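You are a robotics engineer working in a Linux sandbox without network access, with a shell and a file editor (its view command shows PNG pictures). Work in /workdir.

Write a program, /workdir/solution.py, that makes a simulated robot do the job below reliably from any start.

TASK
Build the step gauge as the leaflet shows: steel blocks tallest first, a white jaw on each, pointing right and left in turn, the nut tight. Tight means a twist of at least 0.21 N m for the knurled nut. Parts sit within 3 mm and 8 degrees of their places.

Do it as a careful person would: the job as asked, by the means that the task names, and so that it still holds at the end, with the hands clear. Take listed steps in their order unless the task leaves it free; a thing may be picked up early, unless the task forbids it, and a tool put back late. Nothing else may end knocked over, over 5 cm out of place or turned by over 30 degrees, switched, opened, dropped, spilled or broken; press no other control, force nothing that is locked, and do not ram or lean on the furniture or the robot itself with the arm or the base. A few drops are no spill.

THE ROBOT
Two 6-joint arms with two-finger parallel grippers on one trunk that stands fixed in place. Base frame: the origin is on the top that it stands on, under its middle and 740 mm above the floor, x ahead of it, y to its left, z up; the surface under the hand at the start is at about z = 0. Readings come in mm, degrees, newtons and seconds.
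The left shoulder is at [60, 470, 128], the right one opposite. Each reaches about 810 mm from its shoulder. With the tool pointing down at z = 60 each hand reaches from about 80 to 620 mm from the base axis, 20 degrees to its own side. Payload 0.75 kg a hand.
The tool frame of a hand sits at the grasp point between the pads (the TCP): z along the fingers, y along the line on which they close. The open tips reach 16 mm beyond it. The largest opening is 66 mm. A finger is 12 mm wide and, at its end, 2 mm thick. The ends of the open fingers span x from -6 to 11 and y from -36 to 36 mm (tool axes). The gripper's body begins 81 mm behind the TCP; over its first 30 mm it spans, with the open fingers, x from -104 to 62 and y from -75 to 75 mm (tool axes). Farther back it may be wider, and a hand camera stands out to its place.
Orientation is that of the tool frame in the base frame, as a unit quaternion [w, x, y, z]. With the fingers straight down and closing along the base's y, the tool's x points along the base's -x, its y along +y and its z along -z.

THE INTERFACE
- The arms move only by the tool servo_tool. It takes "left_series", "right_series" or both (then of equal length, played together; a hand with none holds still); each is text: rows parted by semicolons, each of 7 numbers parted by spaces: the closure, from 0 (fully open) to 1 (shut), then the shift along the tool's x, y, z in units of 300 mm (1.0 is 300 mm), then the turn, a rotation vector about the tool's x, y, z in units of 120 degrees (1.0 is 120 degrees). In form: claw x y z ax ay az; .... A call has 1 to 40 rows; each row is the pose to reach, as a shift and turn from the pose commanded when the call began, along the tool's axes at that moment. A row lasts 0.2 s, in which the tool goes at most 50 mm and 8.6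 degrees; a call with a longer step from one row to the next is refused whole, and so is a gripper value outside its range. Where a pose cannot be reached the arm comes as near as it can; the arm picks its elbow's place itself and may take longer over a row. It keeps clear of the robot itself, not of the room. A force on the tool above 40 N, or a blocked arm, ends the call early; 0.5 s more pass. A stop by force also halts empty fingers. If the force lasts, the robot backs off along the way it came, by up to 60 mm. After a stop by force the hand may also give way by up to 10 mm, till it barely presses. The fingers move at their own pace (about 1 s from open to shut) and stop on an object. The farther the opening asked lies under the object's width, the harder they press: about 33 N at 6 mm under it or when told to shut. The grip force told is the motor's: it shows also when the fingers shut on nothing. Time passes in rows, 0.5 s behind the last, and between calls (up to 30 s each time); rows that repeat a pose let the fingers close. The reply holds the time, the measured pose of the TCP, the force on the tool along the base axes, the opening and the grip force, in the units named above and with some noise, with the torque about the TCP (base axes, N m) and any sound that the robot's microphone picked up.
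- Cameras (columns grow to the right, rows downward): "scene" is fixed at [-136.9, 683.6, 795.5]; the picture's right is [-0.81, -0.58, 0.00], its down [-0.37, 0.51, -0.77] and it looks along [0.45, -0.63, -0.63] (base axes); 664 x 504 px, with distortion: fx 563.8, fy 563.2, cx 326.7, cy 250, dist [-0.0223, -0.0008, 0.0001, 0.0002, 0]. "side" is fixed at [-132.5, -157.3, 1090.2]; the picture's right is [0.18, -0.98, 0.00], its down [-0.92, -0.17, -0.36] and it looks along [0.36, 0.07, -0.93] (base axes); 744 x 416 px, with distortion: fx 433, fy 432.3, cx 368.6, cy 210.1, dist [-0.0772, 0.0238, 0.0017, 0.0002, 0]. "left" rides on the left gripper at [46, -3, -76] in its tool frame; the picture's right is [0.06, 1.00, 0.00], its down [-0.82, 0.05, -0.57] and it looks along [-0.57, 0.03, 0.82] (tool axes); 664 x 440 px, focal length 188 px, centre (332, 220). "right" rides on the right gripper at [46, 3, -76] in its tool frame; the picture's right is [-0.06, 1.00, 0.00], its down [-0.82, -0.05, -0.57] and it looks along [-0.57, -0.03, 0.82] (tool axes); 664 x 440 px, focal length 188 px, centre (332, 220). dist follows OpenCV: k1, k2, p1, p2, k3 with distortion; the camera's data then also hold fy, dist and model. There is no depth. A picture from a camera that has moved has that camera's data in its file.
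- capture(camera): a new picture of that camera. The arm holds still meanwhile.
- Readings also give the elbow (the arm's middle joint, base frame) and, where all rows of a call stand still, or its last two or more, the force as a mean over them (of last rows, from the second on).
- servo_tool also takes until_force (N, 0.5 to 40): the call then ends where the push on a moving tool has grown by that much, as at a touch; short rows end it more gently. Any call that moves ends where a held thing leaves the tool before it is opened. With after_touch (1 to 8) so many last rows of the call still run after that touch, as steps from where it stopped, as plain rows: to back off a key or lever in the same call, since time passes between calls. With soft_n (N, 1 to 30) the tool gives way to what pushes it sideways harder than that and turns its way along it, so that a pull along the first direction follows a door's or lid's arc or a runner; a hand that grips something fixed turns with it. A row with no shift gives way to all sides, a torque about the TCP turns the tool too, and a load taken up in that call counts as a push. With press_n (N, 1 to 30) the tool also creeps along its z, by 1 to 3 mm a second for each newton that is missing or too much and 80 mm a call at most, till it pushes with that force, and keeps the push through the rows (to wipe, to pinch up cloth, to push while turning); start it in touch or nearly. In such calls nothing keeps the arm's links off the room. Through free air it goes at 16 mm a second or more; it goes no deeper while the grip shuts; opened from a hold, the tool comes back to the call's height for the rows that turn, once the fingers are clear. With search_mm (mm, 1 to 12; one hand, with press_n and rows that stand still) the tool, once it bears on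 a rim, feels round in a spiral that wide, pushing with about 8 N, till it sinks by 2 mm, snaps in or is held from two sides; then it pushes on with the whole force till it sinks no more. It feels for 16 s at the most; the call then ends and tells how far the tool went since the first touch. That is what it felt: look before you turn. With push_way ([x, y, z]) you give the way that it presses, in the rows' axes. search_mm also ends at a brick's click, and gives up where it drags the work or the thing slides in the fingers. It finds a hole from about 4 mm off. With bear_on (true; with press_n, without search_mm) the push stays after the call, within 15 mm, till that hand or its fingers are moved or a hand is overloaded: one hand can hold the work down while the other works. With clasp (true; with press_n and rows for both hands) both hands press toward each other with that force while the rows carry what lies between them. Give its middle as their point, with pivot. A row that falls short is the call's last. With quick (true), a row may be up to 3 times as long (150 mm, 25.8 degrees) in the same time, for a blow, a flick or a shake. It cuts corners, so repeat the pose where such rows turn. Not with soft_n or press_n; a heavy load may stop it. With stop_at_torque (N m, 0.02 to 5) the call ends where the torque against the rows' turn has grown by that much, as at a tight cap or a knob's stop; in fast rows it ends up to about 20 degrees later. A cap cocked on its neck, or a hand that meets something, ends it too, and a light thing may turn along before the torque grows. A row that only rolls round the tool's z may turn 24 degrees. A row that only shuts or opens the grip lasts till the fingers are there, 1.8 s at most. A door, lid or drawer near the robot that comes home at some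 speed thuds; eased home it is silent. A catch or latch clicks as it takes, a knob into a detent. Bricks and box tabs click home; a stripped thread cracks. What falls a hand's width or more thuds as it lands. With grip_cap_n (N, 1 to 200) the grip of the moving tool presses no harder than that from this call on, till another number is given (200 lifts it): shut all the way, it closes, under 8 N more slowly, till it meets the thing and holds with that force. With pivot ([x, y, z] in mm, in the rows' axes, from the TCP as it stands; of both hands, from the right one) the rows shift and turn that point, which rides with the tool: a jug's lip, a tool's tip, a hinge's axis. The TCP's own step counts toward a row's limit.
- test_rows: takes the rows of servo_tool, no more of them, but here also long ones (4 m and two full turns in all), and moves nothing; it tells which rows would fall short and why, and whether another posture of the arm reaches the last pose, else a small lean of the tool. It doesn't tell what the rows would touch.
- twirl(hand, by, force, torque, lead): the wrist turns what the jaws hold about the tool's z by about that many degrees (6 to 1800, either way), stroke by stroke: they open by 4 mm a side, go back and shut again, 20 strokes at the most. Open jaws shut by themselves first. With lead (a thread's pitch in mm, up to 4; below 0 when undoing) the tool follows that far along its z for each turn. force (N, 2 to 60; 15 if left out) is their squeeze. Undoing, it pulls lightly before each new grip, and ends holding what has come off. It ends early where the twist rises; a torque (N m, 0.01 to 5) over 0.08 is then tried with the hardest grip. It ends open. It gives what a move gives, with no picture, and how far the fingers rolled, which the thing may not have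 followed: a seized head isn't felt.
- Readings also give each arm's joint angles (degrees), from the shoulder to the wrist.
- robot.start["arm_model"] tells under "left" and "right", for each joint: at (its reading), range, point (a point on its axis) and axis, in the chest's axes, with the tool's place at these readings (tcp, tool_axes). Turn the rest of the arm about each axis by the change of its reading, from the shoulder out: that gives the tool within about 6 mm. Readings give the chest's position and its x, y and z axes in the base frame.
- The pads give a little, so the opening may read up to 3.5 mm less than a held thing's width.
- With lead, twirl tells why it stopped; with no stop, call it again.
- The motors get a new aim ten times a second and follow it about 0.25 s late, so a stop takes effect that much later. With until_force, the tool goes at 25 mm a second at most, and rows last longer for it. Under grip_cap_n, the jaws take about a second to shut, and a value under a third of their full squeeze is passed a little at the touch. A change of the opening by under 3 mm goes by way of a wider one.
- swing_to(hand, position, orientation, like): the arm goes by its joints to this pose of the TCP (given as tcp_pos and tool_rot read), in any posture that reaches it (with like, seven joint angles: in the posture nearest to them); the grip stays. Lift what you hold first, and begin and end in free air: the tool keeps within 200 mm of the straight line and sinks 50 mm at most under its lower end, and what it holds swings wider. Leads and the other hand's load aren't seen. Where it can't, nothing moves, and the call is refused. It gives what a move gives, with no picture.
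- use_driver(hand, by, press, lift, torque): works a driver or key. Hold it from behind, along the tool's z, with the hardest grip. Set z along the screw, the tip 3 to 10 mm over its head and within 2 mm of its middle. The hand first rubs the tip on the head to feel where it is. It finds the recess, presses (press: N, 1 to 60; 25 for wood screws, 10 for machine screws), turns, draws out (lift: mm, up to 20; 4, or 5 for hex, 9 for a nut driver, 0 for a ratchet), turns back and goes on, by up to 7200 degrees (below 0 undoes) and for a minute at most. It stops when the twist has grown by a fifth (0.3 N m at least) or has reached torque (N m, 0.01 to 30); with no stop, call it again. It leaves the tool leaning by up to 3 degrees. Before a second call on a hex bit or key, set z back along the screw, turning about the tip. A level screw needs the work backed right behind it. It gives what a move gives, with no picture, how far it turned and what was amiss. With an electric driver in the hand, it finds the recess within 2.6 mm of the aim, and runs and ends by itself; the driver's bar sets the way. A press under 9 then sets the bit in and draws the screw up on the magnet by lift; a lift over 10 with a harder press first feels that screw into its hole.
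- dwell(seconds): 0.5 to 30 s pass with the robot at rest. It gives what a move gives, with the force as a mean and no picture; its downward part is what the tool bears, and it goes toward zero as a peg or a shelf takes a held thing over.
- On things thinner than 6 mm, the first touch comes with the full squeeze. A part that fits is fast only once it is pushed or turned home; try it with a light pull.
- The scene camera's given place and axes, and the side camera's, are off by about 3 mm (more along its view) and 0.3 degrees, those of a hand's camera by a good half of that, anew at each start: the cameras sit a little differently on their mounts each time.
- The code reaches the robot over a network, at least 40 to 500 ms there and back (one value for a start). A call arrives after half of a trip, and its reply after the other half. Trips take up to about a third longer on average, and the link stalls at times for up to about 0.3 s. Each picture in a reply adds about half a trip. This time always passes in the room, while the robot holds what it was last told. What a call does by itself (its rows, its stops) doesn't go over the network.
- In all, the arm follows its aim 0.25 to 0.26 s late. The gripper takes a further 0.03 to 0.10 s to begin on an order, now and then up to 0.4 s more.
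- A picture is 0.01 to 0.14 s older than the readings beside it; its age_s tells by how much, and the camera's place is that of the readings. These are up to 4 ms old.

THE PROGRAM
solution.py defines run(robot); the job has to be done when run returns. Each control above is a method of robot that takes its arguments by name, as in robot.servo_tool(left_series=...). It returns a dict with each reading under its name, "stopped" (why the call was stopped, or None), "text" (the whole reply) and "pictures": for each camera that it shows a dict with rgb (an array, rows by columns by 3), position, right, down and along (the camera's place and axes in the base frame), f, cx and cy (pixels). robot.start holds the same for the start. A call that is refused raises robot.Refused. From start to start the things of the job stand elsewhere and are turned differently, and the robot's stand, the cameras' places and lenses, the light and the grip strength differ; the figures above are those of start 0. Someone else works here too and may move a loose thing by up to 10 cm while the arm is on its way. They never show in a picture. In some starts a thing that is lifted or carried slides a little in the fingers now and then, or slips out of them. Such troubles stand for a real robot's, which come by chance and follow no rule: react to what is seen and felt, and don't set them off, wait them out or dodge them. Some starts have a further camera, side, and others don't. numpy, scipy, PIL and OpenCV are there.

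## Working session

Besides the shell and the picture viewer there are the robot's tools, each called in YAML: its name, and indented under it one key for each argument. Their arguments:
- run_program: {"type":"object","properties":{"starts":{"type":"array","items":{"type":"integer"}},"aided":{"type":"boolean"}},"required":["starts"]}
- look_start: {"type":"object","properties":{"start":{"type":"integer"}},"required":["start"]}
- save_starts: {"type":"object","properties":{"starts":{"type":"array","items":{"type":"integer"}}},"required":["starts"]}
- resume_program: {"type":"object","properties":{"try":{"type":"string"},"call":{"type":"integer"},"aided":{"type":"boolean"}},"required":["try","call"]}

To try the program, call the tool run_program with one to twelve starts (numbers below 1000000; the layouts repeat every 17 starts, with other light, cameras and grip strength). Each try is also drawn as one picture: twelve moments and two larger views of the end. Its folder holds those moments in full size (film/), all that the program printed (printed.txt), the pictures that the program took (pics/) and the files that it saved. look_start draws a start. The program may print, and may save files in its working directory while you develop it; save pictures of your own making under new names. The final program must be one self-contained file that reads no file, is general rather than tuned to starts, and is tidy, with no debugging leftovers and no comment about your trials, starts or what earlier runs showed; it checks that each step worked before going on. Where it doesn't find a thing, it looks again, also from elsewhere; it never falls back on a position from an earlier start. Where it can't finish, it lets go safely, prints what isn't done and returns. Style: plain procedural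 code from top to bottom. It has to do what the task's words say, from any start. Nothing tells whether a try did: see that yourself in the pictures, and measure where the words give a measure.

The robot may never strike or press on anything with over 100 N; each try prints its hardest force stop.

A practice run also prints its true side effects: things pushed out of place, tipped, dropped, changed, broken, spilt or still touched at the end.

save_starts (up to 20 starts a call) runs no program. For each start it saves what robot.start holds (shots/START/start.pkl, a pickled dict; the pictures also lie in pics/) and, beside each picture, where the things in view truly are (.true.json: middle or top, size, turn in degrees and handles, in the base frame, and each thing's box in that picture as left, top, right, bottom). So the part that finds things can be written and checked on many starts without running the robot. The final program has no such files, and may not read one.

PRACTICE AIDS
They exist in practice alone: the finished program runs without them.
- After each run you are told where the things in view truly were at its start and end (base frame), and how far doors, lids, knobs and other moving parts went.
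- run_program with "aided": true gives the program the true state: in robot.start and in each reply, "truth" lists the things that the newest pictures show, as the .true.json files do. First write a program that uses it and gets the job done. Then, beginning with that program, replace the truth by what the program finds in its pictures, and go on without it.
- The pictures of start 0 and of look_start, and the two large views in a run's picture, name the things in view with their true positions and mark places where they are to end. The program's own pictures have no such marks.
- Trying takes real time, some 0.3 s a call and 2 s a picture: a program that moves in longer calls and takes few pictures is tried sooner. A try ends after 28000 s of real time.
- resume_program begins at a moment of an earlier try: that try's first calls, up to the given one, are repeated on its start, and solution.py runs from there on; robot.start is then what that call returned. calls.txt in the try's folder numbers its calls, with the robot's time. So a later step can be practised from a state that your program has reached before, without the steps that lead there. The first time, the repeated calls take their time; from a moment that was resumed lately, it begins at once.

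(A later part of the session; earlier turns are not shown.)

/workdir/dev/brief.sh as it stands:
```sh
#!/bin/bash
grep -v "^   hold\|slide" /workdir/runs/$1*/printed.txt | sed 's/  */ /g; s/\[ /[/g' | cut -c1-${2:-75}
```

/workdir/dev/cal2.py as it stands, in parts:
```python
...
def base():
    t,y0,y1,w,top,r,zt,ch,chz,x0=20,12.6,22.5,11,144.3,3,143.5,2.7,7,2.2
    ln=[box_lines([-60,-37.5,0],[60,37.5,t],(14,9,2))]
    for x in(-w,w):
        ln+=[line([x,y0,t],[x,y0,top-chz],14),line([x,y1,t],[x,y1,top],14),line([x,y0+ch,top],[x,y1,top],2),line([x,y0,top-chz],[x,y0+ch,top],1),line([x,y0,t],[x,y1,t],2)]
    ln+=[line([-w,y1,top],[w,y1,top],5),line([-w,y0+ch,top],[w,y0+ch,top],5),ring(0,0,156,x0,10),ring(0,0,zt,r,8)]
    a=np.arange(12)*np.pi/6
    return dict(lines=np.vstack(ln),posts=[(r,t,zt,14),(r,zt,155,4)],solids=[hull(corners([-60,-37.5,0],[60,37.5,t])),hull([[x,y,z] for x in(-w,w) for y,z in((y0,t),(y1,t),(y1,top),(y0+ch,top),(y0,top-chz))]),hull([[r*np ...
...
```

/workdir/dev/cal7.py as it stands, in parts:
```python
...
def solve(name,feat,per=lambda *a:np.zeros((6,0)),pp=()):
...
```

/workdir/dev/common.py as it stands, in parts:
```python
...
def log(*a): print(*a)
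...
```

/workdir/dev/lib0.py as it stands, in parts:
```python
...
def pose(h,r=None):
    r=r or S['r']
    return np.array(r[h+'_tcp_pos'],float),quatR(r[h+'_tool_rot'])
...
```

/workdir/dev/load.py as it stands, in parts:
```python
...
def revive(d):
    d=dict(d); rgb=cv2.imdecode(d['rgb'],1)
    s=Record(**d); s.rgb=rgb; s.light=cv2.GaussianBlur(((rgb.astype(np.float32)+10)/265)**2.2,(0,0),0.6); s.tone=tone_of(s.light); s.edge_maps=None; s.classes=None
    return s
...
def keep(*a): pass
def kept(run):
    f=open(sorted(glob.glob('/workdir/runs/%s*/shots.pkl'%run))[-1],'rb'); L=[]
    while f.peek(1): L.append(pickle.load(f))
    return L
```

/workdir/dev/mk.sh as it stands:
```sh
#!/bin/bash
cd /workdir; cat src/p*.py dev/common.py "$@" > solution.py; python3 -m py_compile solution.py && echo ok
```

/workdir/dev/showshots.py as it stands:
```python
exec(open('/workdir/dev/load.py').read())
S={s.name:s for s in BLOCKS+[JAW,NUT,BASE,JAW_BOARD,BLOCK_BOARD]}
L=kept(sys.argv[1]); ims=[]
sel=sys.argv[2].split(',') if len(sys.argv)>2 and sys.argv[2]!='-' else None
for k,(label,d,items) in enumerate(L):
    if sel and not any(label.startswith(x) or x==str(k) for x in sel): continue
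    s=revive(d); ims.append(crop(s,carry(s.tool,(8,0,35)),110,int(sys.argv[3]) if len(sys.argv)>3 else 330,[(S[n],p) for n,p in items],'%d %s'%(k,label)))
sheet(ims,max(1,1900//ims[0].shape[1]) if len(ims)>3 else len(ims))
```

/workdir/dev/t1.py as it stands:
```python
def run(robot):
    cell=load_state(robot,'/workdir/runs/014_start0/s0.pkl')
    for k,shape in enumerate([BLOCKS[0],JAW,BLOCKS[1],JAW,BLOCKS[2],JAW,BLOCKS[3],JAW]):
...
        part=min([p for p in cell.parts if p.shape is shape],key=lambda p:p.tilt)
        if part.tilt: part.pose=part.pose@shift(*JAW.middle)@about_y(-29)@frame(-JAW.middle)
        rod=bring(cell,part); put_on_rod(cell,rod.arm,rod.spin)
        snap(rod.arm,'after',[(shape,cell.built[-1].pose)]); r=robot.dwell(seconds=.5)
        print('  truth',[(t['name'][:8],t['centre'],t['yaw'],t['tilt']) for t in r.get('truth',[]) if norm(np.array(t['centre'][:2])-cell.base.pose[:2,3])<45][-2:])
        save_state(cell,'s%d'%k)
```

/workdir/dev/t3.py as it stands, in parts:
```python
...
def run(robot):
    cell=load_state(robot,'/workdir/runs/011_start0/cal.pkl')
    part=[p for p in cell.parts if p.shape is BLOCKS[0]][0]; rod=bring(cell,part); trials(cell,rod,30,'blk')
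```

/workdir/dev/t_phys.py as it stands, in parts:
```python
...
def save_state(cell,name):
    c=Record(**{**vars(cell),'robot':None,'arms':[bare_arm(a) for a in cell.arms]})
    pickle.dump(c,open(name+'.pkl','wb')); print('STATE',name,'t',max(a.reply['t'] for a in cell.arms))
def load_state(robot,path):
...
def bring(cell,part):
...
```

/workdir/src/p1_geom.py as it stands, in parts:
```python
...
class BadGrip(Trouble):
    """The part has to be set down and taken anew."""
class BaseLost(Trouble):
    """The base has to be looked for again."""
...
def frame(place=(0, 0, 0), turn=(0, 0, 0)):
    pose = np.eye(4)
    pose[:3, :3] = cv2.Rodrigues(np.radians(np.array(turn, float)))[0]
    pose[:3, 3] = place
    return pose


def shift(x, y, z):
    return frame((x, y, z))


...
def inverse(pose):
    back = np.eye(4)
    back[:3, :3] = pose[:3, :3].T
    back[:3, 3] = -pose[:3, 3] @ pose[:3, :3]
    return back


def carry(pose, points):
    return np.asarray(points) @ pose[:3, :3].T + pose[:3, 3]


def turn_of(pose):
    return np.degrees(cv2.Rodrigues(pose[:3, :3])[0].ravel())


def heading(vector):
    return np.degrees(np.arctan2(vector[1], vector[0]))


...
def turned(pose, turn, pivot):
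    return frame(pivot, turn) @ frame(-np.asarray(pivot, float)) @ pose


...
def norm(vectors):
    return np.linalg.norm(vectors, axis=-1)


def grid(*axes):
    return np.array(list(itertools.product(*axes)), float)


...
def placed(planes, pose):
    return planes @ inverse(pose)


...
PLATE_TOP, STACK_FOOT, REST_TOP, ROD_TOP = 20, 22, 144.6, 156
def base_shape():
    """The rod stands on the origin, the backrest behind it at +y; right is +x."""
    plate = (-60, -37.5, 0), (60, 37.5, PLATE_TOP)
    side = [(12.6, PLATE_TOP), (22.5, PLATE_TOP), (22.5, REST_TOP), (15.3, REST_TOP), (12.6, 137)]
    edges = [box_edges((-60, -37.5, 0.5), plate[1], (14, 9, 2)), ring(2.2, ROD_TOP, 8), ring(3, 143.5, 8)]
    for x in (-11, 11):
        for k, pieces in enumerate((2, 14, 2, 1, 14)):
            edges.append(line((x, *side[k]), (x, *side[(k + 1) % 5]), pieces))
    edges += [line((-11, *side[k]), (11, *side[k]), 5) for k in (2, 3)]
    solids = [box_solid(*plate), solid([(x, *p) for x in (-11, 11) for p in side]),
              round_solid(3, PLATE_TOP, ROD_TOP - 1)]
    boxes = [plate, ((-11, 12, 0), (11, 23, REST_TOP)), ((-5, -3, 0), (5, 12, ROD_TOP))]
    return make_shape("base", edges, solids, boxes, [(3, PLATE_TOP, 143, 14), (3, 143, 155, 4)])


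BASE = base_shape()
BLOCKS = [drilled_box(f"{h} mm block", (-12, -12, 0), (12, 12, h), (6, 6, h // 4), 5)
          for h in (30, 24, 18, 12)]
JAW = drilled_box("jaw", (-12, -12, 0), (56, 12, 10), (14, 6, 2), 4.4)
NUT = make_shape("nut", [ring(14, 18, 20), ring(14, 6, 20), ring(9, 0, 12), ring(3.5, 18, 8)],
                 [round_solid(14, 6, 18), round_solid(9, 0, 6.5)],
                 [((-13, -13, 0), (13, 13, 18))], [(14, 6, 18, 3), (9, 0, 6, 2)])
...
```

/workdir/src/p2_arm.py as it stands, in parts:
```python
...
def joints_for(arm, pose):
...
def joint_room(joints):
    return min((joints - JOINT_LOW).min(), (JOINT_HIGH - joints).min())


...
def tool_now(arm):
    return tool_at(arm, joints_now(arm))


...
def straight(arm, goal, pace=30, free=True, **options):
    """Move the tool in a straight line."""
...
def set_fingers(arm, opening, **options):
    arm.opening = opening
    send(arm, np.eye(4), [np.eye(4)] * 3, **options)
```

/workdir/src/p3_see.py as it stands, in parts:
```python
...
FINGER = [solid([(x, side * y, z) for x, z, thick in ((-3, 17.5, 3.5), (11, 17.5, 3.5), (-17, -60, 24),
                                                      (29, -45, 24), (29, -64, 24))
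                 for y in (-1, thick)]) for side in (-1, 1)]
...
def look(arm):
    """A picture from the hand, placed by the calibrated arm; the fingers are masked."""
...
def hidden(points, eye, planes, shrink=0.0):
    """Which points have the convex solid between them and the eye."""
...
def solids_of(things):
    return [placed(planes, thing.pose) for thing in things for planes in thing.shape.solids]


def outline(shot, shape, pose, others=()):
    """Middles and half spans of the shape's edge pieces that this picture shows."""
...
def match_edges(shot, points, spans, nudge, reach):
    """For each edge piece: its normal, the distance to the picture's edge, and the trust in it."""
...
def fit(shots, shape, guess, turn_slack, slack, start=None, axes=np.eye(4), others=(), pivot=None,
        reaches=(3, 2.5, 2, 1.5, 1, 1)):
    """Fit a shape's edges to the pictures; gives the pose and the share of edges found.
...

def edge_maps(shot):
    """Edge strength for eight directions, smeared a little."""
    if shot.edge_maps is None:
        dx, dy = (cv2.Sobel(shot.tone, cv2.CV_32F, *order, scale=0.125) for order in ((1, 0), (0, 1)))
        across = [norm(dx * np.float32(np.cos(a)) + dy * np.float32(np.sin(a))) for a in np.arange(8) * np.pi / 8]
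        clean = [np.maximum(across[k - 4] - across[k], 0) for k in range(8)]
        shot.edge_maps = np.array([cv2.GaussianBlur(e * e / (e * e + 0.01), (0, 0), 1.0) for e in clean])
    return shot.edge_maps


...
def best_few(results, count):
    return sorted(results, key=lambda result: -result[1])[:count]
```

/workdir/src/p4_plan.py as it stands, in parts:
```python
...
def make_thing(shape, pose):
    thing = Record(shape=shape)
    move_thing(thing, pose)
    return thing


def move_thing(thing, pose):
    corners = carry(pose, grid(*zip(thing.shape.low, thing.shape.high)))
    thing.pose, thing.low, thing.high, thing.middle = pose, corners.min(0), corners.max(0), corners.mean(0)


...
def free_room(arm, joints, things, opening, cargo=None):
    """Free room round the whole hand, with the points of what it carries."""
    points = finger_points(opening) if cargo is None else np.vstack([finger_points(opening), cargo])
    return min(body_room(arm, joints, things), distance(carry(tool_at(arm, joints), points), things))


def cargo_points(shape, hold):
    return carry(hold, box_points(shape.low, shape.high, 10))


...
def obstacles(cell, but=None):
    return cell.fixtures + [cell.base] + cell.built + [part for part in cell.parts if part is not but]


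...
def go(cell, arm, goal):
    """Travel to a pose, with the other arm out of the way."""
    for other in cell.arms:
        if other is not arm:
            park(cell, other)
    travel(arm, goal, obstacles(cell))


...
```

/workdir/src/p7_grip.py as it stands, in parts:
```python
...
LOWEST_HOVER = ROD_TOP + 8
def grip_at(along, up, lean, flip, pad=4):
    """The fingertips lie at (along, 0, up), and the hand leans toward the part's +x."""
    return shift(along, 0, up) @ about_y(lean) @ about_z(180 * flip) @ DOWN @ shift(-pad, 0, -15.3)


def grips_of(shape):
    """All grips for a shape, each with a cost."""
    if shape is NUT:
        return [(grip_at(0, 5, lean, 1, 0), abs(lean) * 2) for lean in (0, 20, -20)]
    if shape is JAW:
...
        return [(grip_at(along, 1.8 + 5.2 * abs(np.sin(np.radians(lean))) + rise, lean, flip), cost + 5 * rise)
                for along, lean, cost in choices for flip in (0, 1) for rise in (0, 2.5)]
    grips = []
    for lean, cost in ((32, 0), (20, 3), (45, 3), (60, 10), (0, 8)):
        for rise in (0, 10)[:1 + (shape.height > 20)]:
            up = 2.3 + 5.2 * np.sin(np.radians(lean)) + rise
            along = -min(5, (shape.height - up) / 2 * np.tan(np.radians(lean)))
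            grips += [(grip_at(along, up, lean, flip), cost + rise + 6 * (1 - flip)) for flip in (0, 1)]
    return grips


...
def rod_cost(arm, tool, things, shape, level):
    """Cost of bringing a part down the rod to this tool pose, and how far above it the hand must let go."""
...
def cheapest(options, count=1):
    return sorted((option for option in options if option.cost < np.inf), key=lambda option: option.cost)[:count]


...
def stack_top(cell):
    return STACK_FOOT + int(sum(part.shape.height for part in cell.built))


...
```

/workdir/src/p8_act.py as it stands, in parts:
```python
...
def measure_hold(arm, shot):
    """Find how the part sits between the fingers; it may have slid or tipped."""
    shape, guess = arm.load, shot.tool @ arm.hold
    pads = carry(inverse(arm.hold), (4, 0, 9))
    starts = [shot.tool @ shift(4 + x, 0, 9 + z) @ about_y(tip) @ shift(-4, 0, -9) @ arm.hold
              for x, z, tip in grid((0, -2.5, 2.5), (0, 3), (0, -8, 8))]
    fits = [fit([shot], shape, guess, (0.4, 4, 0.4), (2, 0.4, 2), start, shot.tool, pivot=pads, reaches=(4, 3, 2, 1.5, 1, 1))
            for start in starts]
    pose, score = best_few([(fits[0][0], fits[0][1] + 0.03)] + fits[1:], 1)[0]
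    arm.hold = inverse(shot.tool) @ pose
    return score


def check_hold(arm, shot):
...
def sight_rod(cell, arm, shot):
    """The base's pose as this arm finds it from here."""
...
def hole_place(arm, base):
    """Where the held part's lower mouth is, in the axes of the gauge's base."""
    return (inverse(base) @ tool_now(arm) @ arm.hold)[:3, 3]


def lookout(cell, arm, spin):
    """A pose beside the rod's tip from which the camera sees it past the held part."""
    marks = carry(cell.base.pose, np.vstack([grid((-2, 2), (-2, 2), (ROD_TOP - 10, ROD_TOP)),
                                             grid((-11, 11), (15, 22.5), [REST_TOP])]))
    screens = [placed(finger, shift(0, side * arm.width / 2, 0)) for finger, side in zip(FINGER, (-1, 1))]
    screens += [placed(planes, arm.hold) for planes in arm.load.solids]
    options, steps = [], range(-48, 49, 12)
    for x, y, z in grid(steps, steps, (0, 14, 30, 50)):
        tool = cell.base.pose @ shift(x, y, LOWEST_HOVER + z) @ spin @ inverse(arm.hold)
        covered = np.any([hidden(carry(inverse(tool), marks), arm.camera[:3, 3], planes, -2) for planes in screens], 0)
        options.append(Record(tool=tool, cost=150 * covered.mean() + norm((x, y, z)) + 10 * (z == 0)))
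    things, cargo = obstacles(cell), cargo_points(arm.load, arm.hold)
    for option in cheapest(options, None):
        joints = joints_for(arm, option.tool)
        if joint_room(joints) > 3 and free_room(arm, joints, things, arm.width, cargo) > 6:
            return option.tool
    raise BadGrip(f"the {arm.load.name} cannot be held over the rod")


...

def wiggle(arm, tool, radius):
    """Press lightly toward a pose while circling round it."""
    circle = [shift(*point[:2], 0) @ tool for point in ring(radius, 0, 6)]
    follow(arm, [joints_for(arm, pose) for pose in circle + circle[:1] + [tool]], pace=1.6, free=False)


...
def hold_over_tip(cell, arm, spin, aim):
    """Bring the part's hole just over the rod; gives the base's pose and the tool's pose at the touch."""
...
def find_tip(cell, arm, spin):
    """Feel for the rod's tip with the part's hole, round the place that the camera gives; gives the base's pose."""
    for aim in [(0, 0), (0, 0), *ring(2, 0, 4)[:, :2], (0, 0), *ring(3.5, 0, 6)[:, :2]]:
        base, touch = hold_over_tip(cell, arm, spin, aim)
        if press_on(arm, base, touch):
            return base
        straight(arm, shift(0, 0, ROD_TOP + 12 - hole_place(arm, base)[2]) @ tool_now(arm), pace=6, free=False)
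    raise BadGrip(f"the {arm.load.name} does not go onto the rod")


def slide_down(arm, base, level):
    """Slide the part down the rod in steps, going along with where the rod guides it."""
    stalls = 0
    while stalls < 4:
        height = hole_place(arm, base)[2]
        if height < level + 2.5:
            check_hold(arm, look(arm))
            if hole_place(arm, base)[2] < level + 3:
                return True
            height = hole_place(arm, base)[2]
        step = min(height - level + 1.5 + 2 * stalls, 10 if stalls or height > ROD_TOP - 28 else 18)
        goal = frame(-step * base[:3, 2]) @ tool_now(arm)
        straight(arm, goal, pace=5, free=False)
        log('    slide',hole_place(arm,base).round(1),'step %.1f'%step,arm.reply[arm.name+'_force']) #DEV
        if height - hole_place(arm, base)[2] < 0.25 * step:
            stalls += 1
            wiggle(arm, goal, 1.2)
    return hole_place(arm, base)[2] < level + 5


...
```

```bash
cd /workdir; ls runs | tail -3; python3 - <<'E'
s=open('src/p7_grip.py').read()
a='''        choices = [(22, 30, 1), (26, 20, 0), (32, 10, 2), (41, 0, 3), (46, -12, 9), (18, 42, 6),
                   (22, 0, 0), (22, -25, 2), (8, 0, 4), (2, -20, 6)]
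'''
assert a in s
s=s.replace(a,'''        choices = [(18, 42, 0), (17, 52, 2), (20, 32, 5), (22, 20, 14), (30, 10, 26), (41, 0, 40), (46, -12, 55),
                   (22, 0, 24), (22, -25, 24), (8, 0, 24), (2, -20, 28)]
''')
open('src/p7_grip.py','w').write(s)
s=open('dev/t1.py').read()
s=s.replace("'/workdir/runs/011_start0/cal.pkl'","'/workdir/runs/014_start0/s0.pkl'").replace("        part=min(","        if k<1: continue\n        part=min(")
open('dev/t1.py','w').write(s)
E
cat dev/t1.py; dev/mk.sh dev/t_phys.py dev/t1.py
```

```text
015_start0
016_start0
017_start0
def run(robot):
    cell=load_state(robot,'/workdir/runs/014_start0/s0.pkl')
    for k,shape in enumerate([BLOCKS[0],JAW,BLOCKS[1],JAW,BLOCKS[2],JAW,BLOCKS[3],JAW]):
        if k<1: continue
        part=min([p for p in cell.parts if p.shape is shape],key=lambda p:p.tilt)
        if part.tilt: part.pose=part.pose@shift(*JAW.middle)@about_y(-29)@frame(-JAW.middle)
        rod=bring(cell,part); put_on_rod(cell,rod.arm,rod.spin)
        snap(rod.arm,'after',[(shape,cell.built[-1].pose)]); r=robot.dwell(seconds=.5)
        print('  truth',[(t['name'][:8],t['centre'],t['yaw'],t['tilt']) for t in r.get('truth',[]) if norm(np.array(t['centre'][:2])-cell.base.pose[:2,3])<45][-2:])
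        save_state(cell,'s%d'%k)
ok
```

resume_program:
  try: "014_start0"
  call: 70
  aided: true

```text
start 0: the program crashed; ended at 830 s after 323 calls; force stops 0; side effects: none; picture: runs/018_start0/film.png
truly, at the start (base frame, mm): step gauge base middle [249.0, -37.0, 78.0], turned -7.0 degrees; thirty millimetre block middle [367.0, 75.0, 27.0], turned 154.0 degrees; ceramic jaw middle [173.0, -325.0, 5.0], turned -32.0 degrees; twenty-four millimetre block middle [158.0, 200.0, 12.0], turned -124.0 degrees; ceramic jaw middle [215.0, -188.0, 21.0], turned 85.0 degrees; eighteen millimetre block middle [368.0, 168.0, 21.0], turned 152.0 degrees; ceramic jaw middle [379.0, -325.0, 5.0], turned -138.0 degrees; twelve millimetre block middle [125.0, 5.0, 6.0], turned -142.0 degrees; ceramic jaw middle [357.0, -179.0, 17.0], turned -26.0 degrees; knurled nut middle [246.0, -401.0, 9.0], turned -143.0 degrees; jaw board middle [256.0, -177.0, 8.0], turned -84.0 degrees; block board middle [353.0, 146.0, 6.0], turned -83.0 degrees
truly, at the end (base frame, mm): step gauge base middle [250.0, -36.0, 78.0], turned -7.0 degrees; thirty millimetre block middle [250.0, -36.0, 37.0], turned 173.0 degrees; ceramic jaw middle [271.0, -40.0, 57.0], turned -9.0 degrees; twenty-four millimetre block middle [249.0, -36.0, 74.0], turned -99.0 degrees; ceramic jaw middle [228.0, -33.0, 91.0], turned 172.0 degrees; eighteen millimetre block middle [249.0, -36.0, 105.0], turned 172.0 degrees; ceramic jaw middle [272.0, -38.0, 118.0], turned -5.0 degrees; twelve millimetre block middle [250.0, -36.0, 131.0], turned 173.0 degrees; ceramic jaw middle [414.0, -202.0, 5.0], turned -27.0 degrees; knurled nut middle [246.0, -401.0, 9.0], turned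 -143.0 degrees; jaw board middle [256.0, -177.0, 8.0], turned -84.0 degrees; step gauge leaflet middle [564.0, -121.0, 133.0], turned -91.0 degrees; block board middle [353.0, 146.0, 6.0], turned -83.0 degrees
th 5 [  2.7  -0.5 155.7] [  2.5  -0.2 153. ] [-0.9, -2.4, -1.8]
   hold 0.80 [ 0.1  0.1 -0.4] tip 0.2 w 23.5
   depth 8 [  2.4  -0.6 148.5] [  2.6  -0.4 148.7] [-0.6, -0.8, -1.8]
    slide [  2.8  -0.8 144.1] step 10.0 [-0.9, -1.0, 3.5]
    slide [  3.1  -1.4 138.7] step 10.0 [0.2, -1.0, 2.3]
    slide [  3.2  -1.4 137.6] step 10.0 [-0.9, -2.7, 6.2]
    slide [  3.2  -1.2 137.4] step 10.0 [2.7, 0.5, 10.8]
    slide [  3.1  -1.3 137. ] step 10.0 [2.3, 0.4, 10.0]
    slide [  3.1  -1.2 136.7] step 10.0 [0.6, -0.9, 6.7]
   down False drop 0 [  3.   -1.1 136.8] 114
  truth [('eighteen', [250.0, -36.0, 105.0], 173.0, 1), ('ceramic ', [271.0, -39.0, 138.0], -6.0, 7)]
STATE s5 t 744.2
12 mm block right lean 20 flip 1 cost 18 open 42 drop 0 0.4s
  picked True 23.5 [-0.96  0.37  1.77] [0.37 0.46 0.45]
   hold 0.82 [ 0.1 -0.1 -0.6] tip 1.1 w 23.5
   base 0.64 [ 0.53 -0.29 -0.41] [-0.12 -0.12  0.44] from [ -1.  23. 179.]
   aim [0 0] above [  0.1  -0.5 159. ]
   hold 0.87 [ 0.  -0.1 -0.1] tip -0.1 w 23.5
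   depth 2 [ -0.2  -0.3 156.1] [  0.1  -0.9 155.9] [1.1, 2.8, -0.3]
   hold 0.89 [ 0. -0. -0.] tip -0.1 w 23.5
   depth 5 [  0.3  -2.1 151.4] [ -0.3  -2.1 151.7] [0.4, -0.2, -2.4]
   hold 0.87 [-0.1 -0.   0.1] tip -0.2 w 23.5
   depth 8 [  0.2  -1.4 149.2] [ -0.1  -1.2 149.4] [0.2, -0.1, -0.7]
    slide [  0.1  -1.2 140.8] step 10.0 [0.5, 1.2, -3.3]
    slide [  0.4  -1.4 132.6] step 10.0 [0.5, 0.6, -4.4]
    slide [  0.4  -1.1 126.4] step 10.0 [-0.6, -1.0, 0.4]
   hold 0.78 [ 0.6 -0.1 -0.8] tip 0.3 w 23.5
    slide [  0.6  -1.5 127. ] step 4.6 [-0.7, 0.4, 2.3]
    slide [  0.6  -1.5 127.2] step 6.5 [-1.0, -1.4, 2.0]
    slide [  0.7  -1.8 127.4] step 8.6 [-2.2, -3.5, 1.8]
    slide [  0.7  -1.5 127.2] step 10.0 [-2.3, -3.5, 7.9]
   down True drop 0 [  0.7  -1.3 127. ] 124
  truth [('ceramic ', [272.0, -38.0, 118.0], -5.0, 4), ('twelve m', [250.0, -36.0, 131.0], 173.0, 4)]
STATE s6 t 817.6
jaw right lean 32 flip 1 cost 42 open 42 drop 0 0.9s
  picked False 42.2 [0. 0. 0.] [0. 0. 0.]
Traceback (most recent call last):
  File "solution.py", line 1239, in run
    rod=bring(cell,part); put_on_rod(cell,rod.arm,rod.spin)
  File "solution.py", line 1230, in bring
    if not ok: raise Trouble('pick')
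               ^^^^^^^^^^^^^^^^^^^^^
<run_path>.Trouble: pick
```

```bash
cd /workdir; dev/brief.sh 018 110 | grep -v "depth\|STATE" | head -52; python3 dev/showshots.py 018 after,hover 300
```

```text
jaw right lean 42 flip 0 cost 26 open 42 drop 0 2.8s
 picked True 23.3 [-4.65 -0.28 1.09] [-0.08 -0.18 -0.59]
 base 0.79 [-0.96 -0.87 1.26] [1.01 -0.11 -0.56] from [27. -22. 179.]
 aim [0 0] above [0.5 0.5 158.2]
 down False drop 0 [1.2 -2.4 61.4] 52
 truth [('thirty m', [249.0, -37.0, 37.0], 173.0, 0), ('ceramic ', [271.0, -40.0, 57.0], -9.0, 7)]
24 mm block right lean 32 flip 1 cost 19 open 42 drop 0 0.4s
 picked True 23.4 [2.99 0.48 2.14] [0.27 0.16 -0.21]
 base 0.84 [-0.01 -2.78 1.59] [0.44 0.06 0.12] from [-1. 13. 181.]
 aim [0 0] above [0.7 -1. 157.5]
 down True drop 0 [0.5 0.5 62.8] 62
 truth [('ceramic ', [271.0, -40.0, 57.0], -9.0, 0), ('twenty-f', [249.0, -37.0, 74.0], -98.0, 0)]
jaw left lean 32 flip 1 cost 23 open 42 drop 0 2.4s
 picked True 23.5 [-0.11 -1.72 3.65] [-0.77 -0.04 -0.62]
 base 0.82 [4.72 1.4 1.19] [0.43 0.28 0.27] from [5. -37. 174.]
 aim [0 0] above [0.2 -0.6 159.3]
 base 0.81 [5.57 1.46 0.85] [0.38 0.43 0.15] from [-4. -39. 180.]
 aim [0 0] above [0.3 0.1 159.4]
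 base 0.80 [5.1 1.4 0.92] [0.47 0.26 0.16] from [-5. -38. 182.]
 aim [2. 0.] above [1.8 0.9 158.9]
 base 0.80 [4.31 1.19 1.65] [0.21 0.35 -0.6 ] from [-4. -37. 178.]
 aim [0. 2.] above [-0. 1.7 159.7]
 base 0.81 [5.23 1.21 0.95] [0.45 0.36 0.21] from [-3. -36. 179.]
 aim [-2. 0.] above [-3. 0.2 158.2]
 down True drop 0 [-2.9 -1.9 88. ] 86
 truth [('twenty-f', [250.0, -37.0, 74.0], -98.0, 0), ('ceramic ', [228.0, -34.0, 90.0], 173.0, 6)]
18 mm block right lean 45 flip 1 cost 32 open 42 drop 0 0.2s
 picked True 23.4 [3.57 -3.62 1.35] [0.15 0.17 0.28]
 base 0.83 [0.19 -2.47 1.6 ] [0.52 -0.21 0.32] from [-0. 5. 174.]
 aim [0 0] above [0.7 -0.4 161.1]
 down False drop 0 [0.6 5.1 143.6] 96
 truth [('ceramic ', [228.0, -34.0, 91.0], 173.0, 1), ('eighteen', [249.0, -37.0, 105.0], 173.0, 1)]
jaw right lean 32 flip 1 cost 33 open 42 drop 0 0.8s
 picked True 23.5 [-3.13 -1.51 -1.54] [-1.43 1.52 0.52]
 base 0.84 [-2.22 -0.1 0.66] [0.71 0.22 0.08] from [-8. -35. 179.]
 aim [0 0] above [0. -0.4 159. ]
 down False drop 0 [3. -1.1 136.8] 114
 truth [('eighteen', [250.0, -36.0, 105.0], 173.0, 1), ('ceramic ', [271.0, -39.0, 138.0], -6.0, 7)]
12 mm block right lean 20 flip 1 cost 18 open 42 drop 0 0.4s
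 picked True 23.5 [-0.96 0.37 1.77] [0.37 0.46 0.45]
 base 0.64 [0.53 -0.29 -0.41] [-0.12 -0.12 0.44] from [-1. 23. 179.]
 aim [0 0] above [0.1 -0.5 159. ]
 down True drop 0 [0.7 -1.3 127. ] 124
 truth [('ceramic ', [272.0, -38.0, 118.0], -5.0, 4), ('twelve m', [250.0, -36.0, 131.0], 173.0, 4)]
jaw right lean 32 flip 1 cost 42 open 42 drop 0 0.9s
 picked False 42.2 [0. 0. 0.] [0. 0. 0.]
Traceback (most recent call last):
 File "solution.py", line 1239, in run
```

View /workdir/dev/v.png

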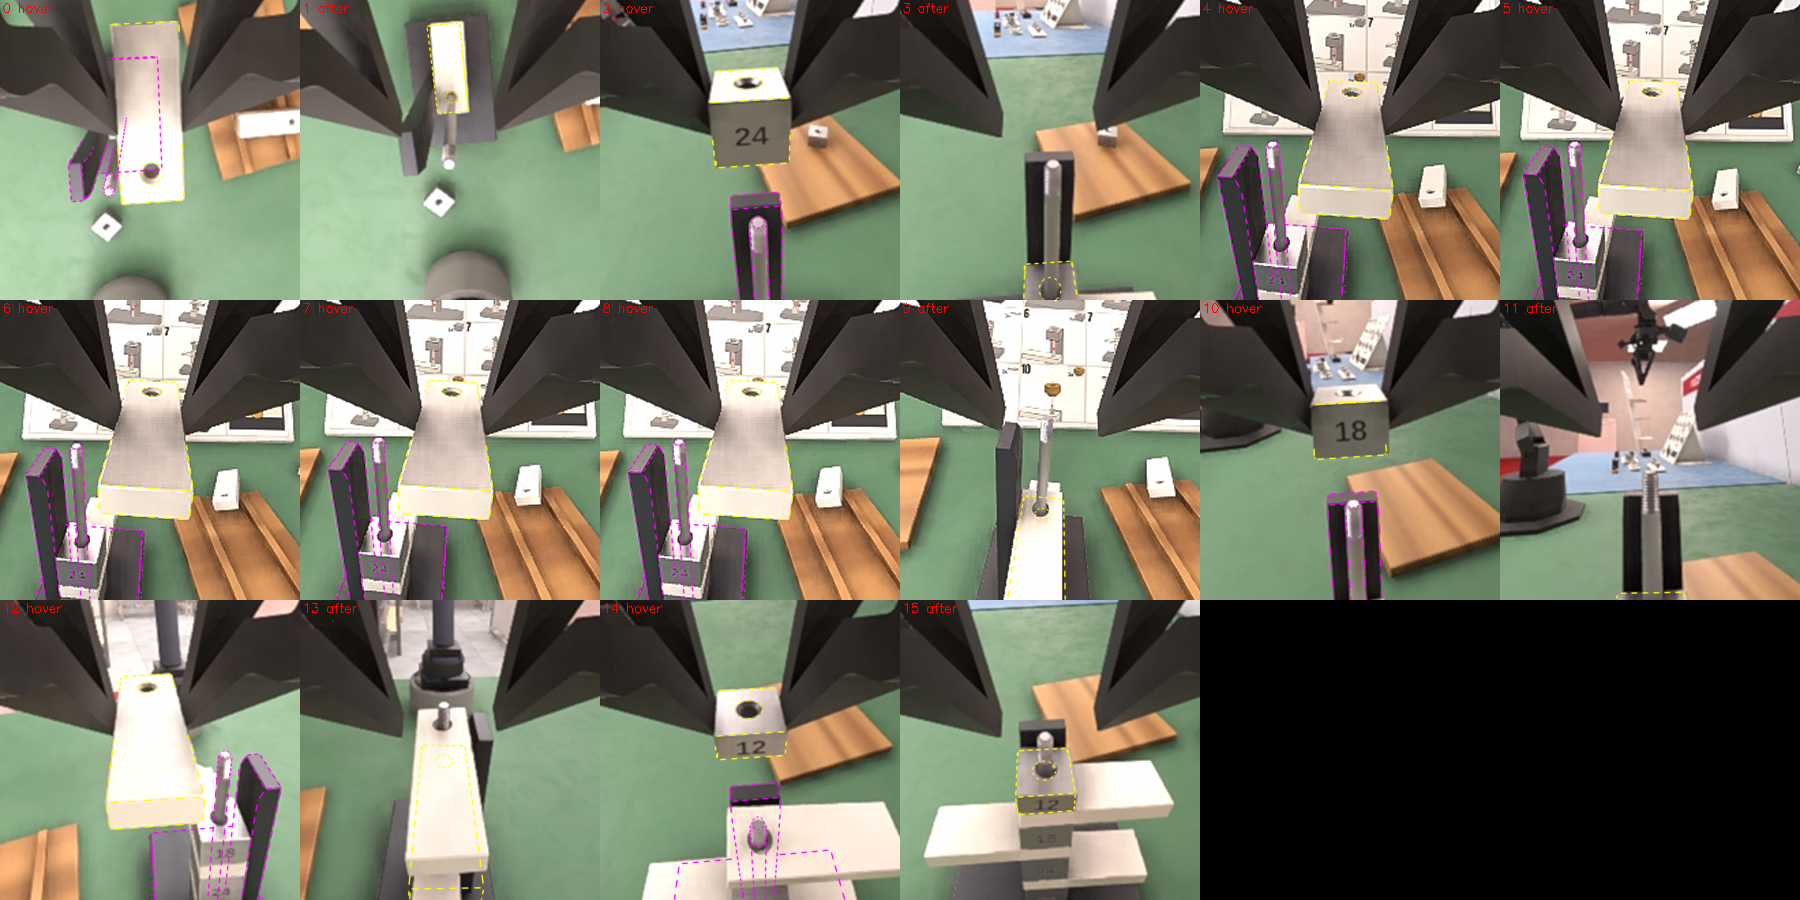

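```bash
cd /workdir; sed 's/  */ /g; s/\[ /[/g' runs/018*/printed.txt | awk '/^jaw|mm block/{n++} (n==1||n==4)&&/slide|depth|hold|block|jaw/' | cut -c1-90; cat > dev/h2.py <<'E'
exec(open('/workdir/dev/load.py').read())
cell=pickle.load(open('/workdir/runs/011_start0/cal.pkl','rb')); B0=cell.base.pose
S={s.name:s for s in BLOCKS+[JAW,NUT,BASE]}
for run in('015','016','017','018'):
    L=[l for l in kept(run) if l[0]=='hover']
    for label,d,items in (L[:1] if run!='018' else L):
        s=revive(d); oth=solids_of([Record(shape=S[items[0][0]],pose=items[0][1]),Record(shape=BLOCKS[0],pose=B0@shift(0,0,22))])
        P=items[1][1]; 
        for _ in range(4): P,sc=fit([s],BASE,P,3,6,others=oth,reaches=(2,1.5,1,1,1))
        Q=items[1][1]; 
        Q,sq=fit([s],BASE,B0,(.02,.02,2),6,start=Q,others=oth,pivot=(0,0,150),reaches=(2,1.5,1,1,1))
        tip=lambda P:carry(inverse(B0)@P,(0,0,156))
        v=carry(inverse(B0),s.pose[:3,3])-(0,0,156)
        print(run,s.arm.name,items[0][0][:3],'cam',v.round(),'was',tip(items[1][1]).round(1),'free',tip(P).round(1),turn_of(inverse(B0)@P).round(1),'%.2f'%sc,'upright',tip(Q).round(1),'%.2f'%sq)
E
OMP_NUM_THREADS=1 python3 dev/h2.py
```

```text
jaw right lean 42 flip 0 cost 26 open 42 drop 0 2.8s
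 hold 0.77 [0. -0.1 -0.1] tip -2.0 w 23.3
 hold 0.74 [0.1 -0.1 -0.3] tip -1.7 w 23.3
 depth 2 [0.4 -0.8 156.1] [1.4 -0.5 153.5] [-1.1, -1.4, -1.9]
 hold 0.84 [-0.2 0.1 0.2] tip 0.1 w 23.3
 depth 5 [1.6 -1.2 153.1] [1.4 -0.7 150.1] [-1.7, -3.1, -2.7]
 slide [1.2 -2. 138.7] step 10.0 [-0.3, -2.2, -2.2]
 slide [1.5 -2.4 131.1] step 10.0 [-4.9, -3.9, -3.4]
 slide [1.5 -2.7 123.4] step 10.0 [-2.6, -1.7, -1.0]
 slide [1.3 -2.8 109.1] step 18.0 [0.8, 1.3, 0.4]
 slide [1.4 -3.1 94.1] step 18.0 [1.7, 2.2, 0.9]
 slide [1.4 -3.1 79.4] step 18.0 [-2.1, -2.6, -0.9]
 slide [1.3 -3.3 69.5] step 18.0 [0.6, 1.2, 3.3]
 slide [1.3 -3. 65.2] step 18.0 [-0.3, -1.0, 7.4]
 slide [1.2 -2.5 64.1] step 10.0 [4.0, 2.4, 8.4]
 slide [1.1 -2.7 63. ] step 10.0 [-0.9, -1.7, 6.2]
 slide [1.1 -2.3 61.8] step 10.0 [0.5, -1.5, 4.6]
18 mm block right lean 45 flip 1 cost 32 open 42 drop 0 0.2s
 hold 0.83 [1.3 0.2 3.3] tip 16.5 w 23.4
 hold 0.88 [1.6 -0.4 -2.7] tip 0.0 w 23.4
 depth 2 [-1. -0.1 152. ] [-0.6 -3.6 151.7] [-0.4, -0.6, -1.2]
 hold 0.86 [-0.6 -0. 1. ] tip 0.2 w 23.4
 depth 5 [-0.1 -2. 150.6] [-0.6 -1.6 150.4] [1.4, 2.3, -0.4]
 slide [-0. 1.8 148.8] step 10.0 [2.1, 5.1, 2.4]
 slide [0.2 3.2 145.7] step 10.0 [-1.6, -3.8, 6.2]
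 slide [0.7 6. 145.6] step 10.0 [-2.4, -5.5, 6.2]
 slide [0.3 6.2 144.6] step 10.0 [-1.3, -6.6, 6.1]
015 right jaw cam [ 72. -36.  97.] was [ -1.5  -1.2 156.8] free [ -1.2  -1.4 157.2] [0.6 0.9 0.3] 0.80 upright [ -2.9  -0.1 155.1] 0.80
016 right jaw cam [ 45. -22. 124.] was [ -0.9  -1.6 156.5] free [ -0.7  -1.8 156.9] [ 1.  -0.  -0.1] 0.76 upright [ -0.6  -1.4 157.4] 0.71
017 right jaw cam [86. -2. 86.] was [  0.2  -1.6 158.2] free [  0.3  -1.6 158.3] [0.5 0.2 0.2] 0.77 upright [ -0.   -1.2 158.2] 0.73
018 right jaw cam [ 74. -23. 126.] was [ -0.8  -1.  157.3] free [ -0.4  -1.2 157.8] [ 1.2  0.1 -0.5] 0.78 upright [ -0.7  -0.7 157.8] 0.75
018 right 24  cam [ -2. -68.  87.] was [  0.3  -2.8 157.6] free [  0.3  -2.8 157.6] [0.4 0.1 0.1] 0.80 upright [  0.3  -1.5 157.1] 0.77
018 left jaw cam [-94. -37.  80.] was [  4.5   2.  157.2] free [  4.7   2.1 157.1] [0.4 0.4 0.3] 0.79 upright [  2.3   1.3 158.9] 0.76
018 left jaw cam [-104.  -37.   84.] was [  5.3   2.1 156.9] free [  5.6   2.2 156.6] [0.3 0.7 0.4] 0.77 upright [  4.8   2.5 157.2] 0.73
018 left jaw cam [-105.  -37.   86.] was [  4.9   2.  156.9] free [  5.2   2.1 156.7] [0.4 0.5 0.3] 0.76 upright [  5.5   3.  156.3] 0.72
018 left jaw cam [-105.  -37.   84.] was [  4.1   1.7 157.7] free [  3.5   1.5 158.3] [ 0.1  0.3 -0.5] 0.77 upright [  1.6   0.8 160.1] 0.78
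018 left jaw cam [-104.  -35.   83.] was [  5.    1.8 157. ] free [  5.1   1.9 156.9] [0.4 0.4 0.2] 0.77 upright [  2.4   1.2 159.2] 0.75
018 right 18  cam [ -1. -88.  65.] was [  0.5  -2.4 157.6] free [  0.5  -2.8 158.1] [-0.  -0.1 -0. ] 0.70 upright [  0.5  -2.7 158. ] 0.69
018 right jaw cam [ 92. -37.  83.] was [ -2.2  -0.4 156.7] free [ -2.1  -0.4 156.7] [0.7 0.3 0.1] 0.70 upright [ -4.    1.4 154.8] 0.64
018 right 12  cam [ -2. -46.  99.] was [  0.6  -0.2 155.6] free [  0.6  -0.2 155. ] [0.6 0.  0.8] 0.40 upright [  0.7   0.6 153.9] 0.38
```

```bash
cd /workdir; cat > dev/h3.py <<'E'
exec(open('/workdir/dev/load.py').read())
L=[l for l in kept('018') if l[0]=='hover']
for label,d,items in L:
    s=revive(d); g=inverse(items[0][1])@s.tool
    print(items[0][0],'lean',round(heading((-g[2,2],-g[0,2])),1),'tip corners',carry(g,[(-1.5,0,15.5),(9.1,0,15.5)]).round(1).tolist())
E
python3 dev/h3.py; sed 's/  */ /g; s/\[ /[/g' runs/018*/printed.txt | awk '/^jaw|mm block/{n++} (n==5)&&/slide|depth|hold|block|jaw/' | cut -c1-90; python3 - <<'E'
import cv2,glob,numpy as np
print(open('/workdir/runs/018_start0/calls.txt').read().split('\n')[318:345])
print(sorted(glob.glob('/workdir/runs/018_start0/pics/*.png'))[-16:])
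E
```

```text
jaw lean 44.0 tip corners [[21.9, 0.0, 0.6], [14.3, 0.0, 8.0]]
24 mm block lean 32.3 tip corners [[-11.9, -0.2, 6.5], [-2.9, -0.3, 0.8]]
jaw lean 32.9 tip corners [[14.7, -0.0, 9.0], [23.6, -0.0, 3.2]]
jaw lean 32.8 tip corners [[14.7, 0.3, 9.0], [23.6, 0.2, 3.2]]
jaw lean 32.6 tip corners [[14.7, 0.2, 8.8], [23.6, 0.2, 3.1]]
jaw lean 32.6 tip corners [[14.8, 0.3, 9.0], [23.7, 0.3, 3.3]]
jaw lean 32.5 tip corners [[14.8, 0.3, 9.0], [23.7, 0.3, 3.3]]
18 mm block lean 61.5 tip corners [[-4.1, 0.2, 15.0], [0.9, 0.2, 5.7]]
jaw lean 28.8 tip corners [[12.6, -0.3, 6.7], [21.9, -0.3, 1.6]]
12 mm block lean 21.1 tip corners [[-6.6, -0.1, 5.6], [3.3, -0.1, 1.7]]
jaw right lean 32 flip 1 cost 33 open 42 drop 0 0.8s
 hold 0.72 [0.2 -0.4 -2.5] tip -3.2 w 23.5
 hold 0.81 [0.7 0.1 -1.2] tip 0.4 w 23.5
 depth 2 [0.1 0.4 156.5] [3.2 -0.2 156.9] [1.0, 0.4, -0.1]
 hold 0.87 [-0.3 0. 0.5] tip 0.3 w 23.5
 depth 5 [2.7 -0.5 155.7] [2.5 -0.2 153. ] [-0.9, -2.4, -1.8]
 hold 0.80 [0.1 0.1 -0.4] tip 0.2 w 23.5
 depth 8 [2.4 -0.6 148.5] [2.6 -0.4 148.7] [-0.6, -0.8, -1.8]
 slide [2.8 -0.8 144.1] step 10.0 [-0.9, -1.0, 3.5]
 slide [3.1 -1.4 138.7] step 10.0 [0.2, -1.0, 2.3]
 slide [3.2 -1.4 137.6] step 10.0 [-0.9, -2.7, 6.2]
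 slide [3.2 -1.2 137.4] step 10.0 [2.7, 0.5, 10.8]
 slide [3.1 -1.3 137. ] step 10.0 [2.3, 0.4, 10.0]
 slide [3.1 -1.2 136.7] step 10.0 [0.6, -0.9, 6.7]
['319 686.4 s servo_tool', '320 693.7 s servo_tool', '321 695.8 s servo_tool', '322 696.0 s capture', '323 698.6 s servo_tool', '324 700.3 s servo_tool', '325 701.9 s servo_tool', '326 703.4 s servo_tool', '327 705.3 s servo_tool', '328 709.9 s servo_tool', '329 710.1 s capture', '330 712.0 s servo_tool', '331 716.5 s servo_tool', '332 716.7 s capture', '333 718.7 s servo_tool', '334 718.9 s capture', '335 721.0 s servo_tool', '336 722.6 s servo_tool', '337 724.3 s servo_tool', '338 727.2 s servo_tool', '339 728.7 s servo_tool', '340 731.7 s servo_tool', '341 733.2 s servo_tool', '342 736.2 s servo_tool', '343 737.7 s servo_tool', '344 740.6 s servo_tool', '345 742.1 s servo_tool']
['/workdir/runs/018_start0/pics/344_right.png', '/workdir/runs/018_start0/pics/356_right.png', '/workdir/runs/018_start0/pics/361_right.png', '/workdir/runs/018_start0/pics/371_right.png', '/workdir/runs/018_start0/pics/378_right.png', '/workdir/runs/018_start0/pics/381_right.png', '/workdir/runs/018_start0/pics/383_right.png', '/workdir/runs/018_start0/pics/397_right.png', '/workdir/runs/018_start0/pics/404_right.png', '/workdir/runs/018_start0/pics/414_right.png', '/workdir/runs/018_start0/pics/419_right.png', '/workdir/runs/018_start0/pics/421_right.png', '/workdir/runs/018_start0/pics/423_right.png', '/workdir/runs/018_start0/pics/427_right.png', '/workdir/runs/018_start0/pics/439_right.png', '/workdir/runs/018_start0/pics/445_right.png']
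```

```bash
cd /workdir; python3 - <<'E'
def sub(f,a,b):
    s=open(f).read(); assert a in s,(f,a); open(f,'w').write(s.replace(a,b))
sub('src/p7_grip.py','''        choices = [(18, 42, 0), (17, 52, 2), (20, 32, 5), (22, 20, 14), (30, 10, 26), (41, 0, 40), (46, -12, 55),
''','''        choices = [(21, 42, 0), (20, 52, 2), (23, 32, 4), (25, 22, 14), (34, 10, 26), (43, 0, 40), (47, -12, 55),
''')
sub('src/p7_grip.py','for lean, cost in ((32, 0), (20, 3), (45, 3), (60, 10), (0, 8)):','for lean, cost in ((30, 0), (18, 0), (44, 8), (60, 16), (0, 8)):')
sub('src/p7_grip.py','''            along = -min(5, (shape.height - up) / 2 * np.tan(np.radians(lean)))
            grips += [(grip_at(along, up, lean, flip), cost + rise + 6 * (1 - flip)) for flip in (0, 1)]
''','''            grips += [(grip_at(-lean / 15, up, lean, flip), cost + rise + 4 * (1 - flip)) for flip in (0, 1)]
''')
sub('src/p1_geom.py','((-11, 12, 0), (11, 23, REST_TOP))','((-13, 12.6, 0), (13, 23, REST_TOP))')
sub('src/p3_see.py','''def edge_maps(shot):''','''def support(shots, shape, pose, others=()):
    """Edges found less edges missed: a fair measure between poses that show different numbers of edges."""
    total = 0.0
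    for shot in shots:
        points, spans = outline(shot, shape, pose, others)
        if len(points):
            *_, trust, size = match_edges(shot, points, spans, 0, 1)
            total += size @ (trust - 0.3)
    return total


def edge_maps(shot):''')
sub('src/p8_act.py','''    pose, score = best_few([(fits[0][0], fits[0][1] + 0.03)] + fits[1:], 1)[0]
''','''    pose, score = max(fits, key=lambda result: support([shot], shape, result[0])
                      - 0.2 * norm(turn_of(result[0] @ inverse(guess))))
''')
s=open('src/p8_act.py').read()
a=s.index('def lookout'); b=s.index('def wiggle')
s=s[:a]+'''def lookouts(cell, arm, spin):
    """Two poses beside the rod from which the camera sees its tip past the held part, at different angles."""
    marks = carry(cell.base.pose, np.vstack([grid((-2, 2), (-2, 2), (ROD_TOP - 8, ROD_TOP)),
                                             grid((-11, 11), (15, 22.5), [REST_TOP])]))
    screens = [placed(finger, shift(0, side * arm.width / 2, 0)) for finger, side in zip(FINGER, (-1, 1))]
    screens += [placed(planes, arm.hold) for planes in arm.load.solids]
    options, steps = [], range(-52, 53, 13)
    for x, y, z in grid(steps, steps, (2, 14, 30, 50)):
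        tool = cell.base.pose @ shift(x, y, LOWEST_HOVER + z) @ spin @ inverse(arm.hold)
        covered = np.any([hidden(carry(inverse(tool), marks), arm.camera[:3, 3], planes, -2) for planes in screens], 0)
        ray = (tool @ arm.camera)[:3, 3] - marks[0]
        options.append(Record(tool=tool, ray=ray / norm(ray), cost=150 * covered.mean() + norm((x, y, z)) + 10 * (z < 9)))
    things, cargo, chosen = obstacles(cell), cargo_points(arm.load, arm.hold), []

    def usable(option):
        joints = joints_for(arm, option.tool)
        return joint_room(joints) > 3 and free_room(arm, joints, things, arm.width, cargo) > 6

    for _ in range(2):
        best = next(filter(usable, cheapest(options, None)), None)
        if best is None:
            raise BadGrip(f"the {arm.load.name} cannot be held over the rod")
        chosen.insert(0, best.tool)
        for option in options:
            option.cost -= 200 * min(0.6, norm(option.ray - best.ray))
    return chosen


def view_rod(cell, arm, spin):
    """See how the held part and the rod lie; gives the base's pose, with the tip where the sight lines cross."""
    old_tip = carry(cell.base.pose, (0, 0, ROD_TOP))
    firmness, pull, turns = np.eye(3) / 6 ** 2, np.zeros(3), []
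    for tool in lookouts(cell, arm, spin):
        go(cell, arm, tool)
        shot = look(arm)
        check_hold(arm, shot)
        base, score = sight_rod(cell, arm, shot)
        log('   base %.2f'%score,carry(inverse(cell.base.pose)@base,(0,0,156)).round(1),turn_of(base@inverse(cell.base.pose)),'from',hole_place(arm,base).round()); keep('hover',shot,[(arm.load,shot.tool@arm.hold),(BASE,base)]) #DEV
        if score > 0.45:
            tip = carry(base, (0, 0, ROD_TOP))
            ray = tip - shot.pose[:3, 3]
            along = np.outer(ray, ray) / (ray @ ray)
            weight = (np.eye(3) - along) / 0.45 ** 2 + along / 2.2 ** 2
            firmness, pull = firmness + weight, pull + weight @ (tip - old_tip)
            turns.append(turn_of(base @ inverse(cell.base.pose)))
    if not turns:
        raise BaseLost("the base is not where it was")
    log('   tip at',(np.linalg.solve(firmness, pull)@cell.base.pose[:3,:3]).round(1)) #DEV
    return frame(np.linalg.solve(firmness, pull)) @ turned(cell.base.pose, np.mean(turns, 0) * (0.5, 0.5, 1), old_tip)


'''+s[b:]
a=s.index('def slide_down')
s=s[:a]+'''def slide_down(arm, base, spin, level):
    """Slide the part down the rod in steps, going along with where the rod guides it; gives what is left to go."""
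    def lowered(step):
        return base @ frame(hole_place(arm, base) - (0, 0, step)) @ spin @ inverse(arm.hold)

    def left():
        return hole_place(arm, base)[2] - level

    stalls = 0
    while stalls < 4:
        before = left()
        step = min(before + 2.5, 10 if before + level > ROD_TOP - 28 else 18)
        straight(arm, lowered(step), pace=5, free=False)
        log('    slide',hole_place(arm,base).round(1),'step %.1f'%step,arm.reply[arm.name+'_force']) #DEV
        if left() < 3 or before - left() < 0.45 * step:
            check_hold(arm, look(arm))
            if left() < 3 + stalls:
                break
            stalls += 1
            straight(arm, lowered(-1), pace=4, free=False)
            wiggle(arm, lowered(6), 1.2)
            log('    unjam',hole_place(arm,base).round(1),arm.reply[arm.name+'_force']) #DEV
    return left()


def lift_off(arm, base):
    """Raise the part till it is clear of the rod's tip."""
    straight(arm, frame((ROD_TOP + 12 - hole_place(arm, base)[2]) * base[:3, 2]) @ tool_now(arm), pace=6, free=False)


def put_on_rod(cell, arm, spin):
    shape, level = arm.load, stack_top(cell)
    seat = shift(0, 0, level) @ spin
    base = find_tip(cell, arm, spin)
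    drop = rod_cost(arm, base @ seat @ inverse(arm.hold), obstacles(cell), shape, level)[1] or 0
    left = slide_down(arm, base, spin, level + drop) + drop
    log('   down',round(left,1),'drop',drop,hole_place(arm,base).round(1),level) #DEV
    if left > 7 and level + left > ROD_TOP - 26:
        lift_off(arm, base)
        raise BadGrip(f"the {shape.name} sticks at the top of the rod")
    set_fingers(arm, 2 * shape.high[1] + 12)
    arm.load = None
    cell.built.append(make_thing(shape, cell.base.pose @ seat))
    lift_off(arm, base)
'''
s=s.replace('''        straight(arm, shift(0, 0, ROD_TOP + 12 - hole_place(arm, base)[2]) @ tool_now(arm), pace=6, free=False)
    raise''','''        lift_off(arm, base)
    raise''')
open('src/p8_act.py','w').write(s)
open('dev/t3.py','w').write('''def truth_near(cell):
    r=cell.robot.dwell(seconds=.5)
    print('  truth',[(t['name'][:8],t['centre'],t['yaw'],t['tilt']) for t in r.get('truth',[]) if norm(np.array(t['centre'][:2])-cell.base.pose[:2,3])<45 and (t['centre'][2]>125 or 'base' in t['name'])])
def run(robot):
    cell=load_state(robot,'/workdir/runs/018_start0/s6.pkl')
    for a in cell.arms: a.goal=a.read
    cell.base.shape=BASE
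    part=[p for p in cell.parts if p.shape is JAW][0]; move_thing(part,frame((414,-202,5),(0,0,-27))@frame(-JAW.middle))
    rod=bring(cell,part); put_on_rod(cell,rod.arm,rod.spin); truth_near(cell); save_state(cell,'s7')
    rod=bring(cell,cell.parts[0]); arm=rod.arm; save_state(cell,'s8')
    base,touch=hold_over_tip(cell,arm,rod.spin,(0,0)); save_state(cell,'s9')
    for depth in(1,3,5,7):
        goal=shift(0,0,-depth)@touch; straight(arm,goal,pace=2.5,free=depth==1); wiggle(arm,goal,1.5); s=look(arm); check_hold(arm,s); keep('nut',s,[(NUT,s.tool@arm.hold),(BASE,base)])
        print('depth',depth,hole_place(arm,base).round(1),arm.reply[arm.name+'_force'],arm.reply['text'][-150:].replace('\\n','|') if depth==7 else ''); truth_near(cell)
''')
E
tail -3 runs/018_start0/calls.txt; dev/mk.sh dev/t_phys.py dev/t3.py
```

```text
391 827.9 s servo_tool
392 830.0 s servo_tool
393 830.2 s capture
ok
```

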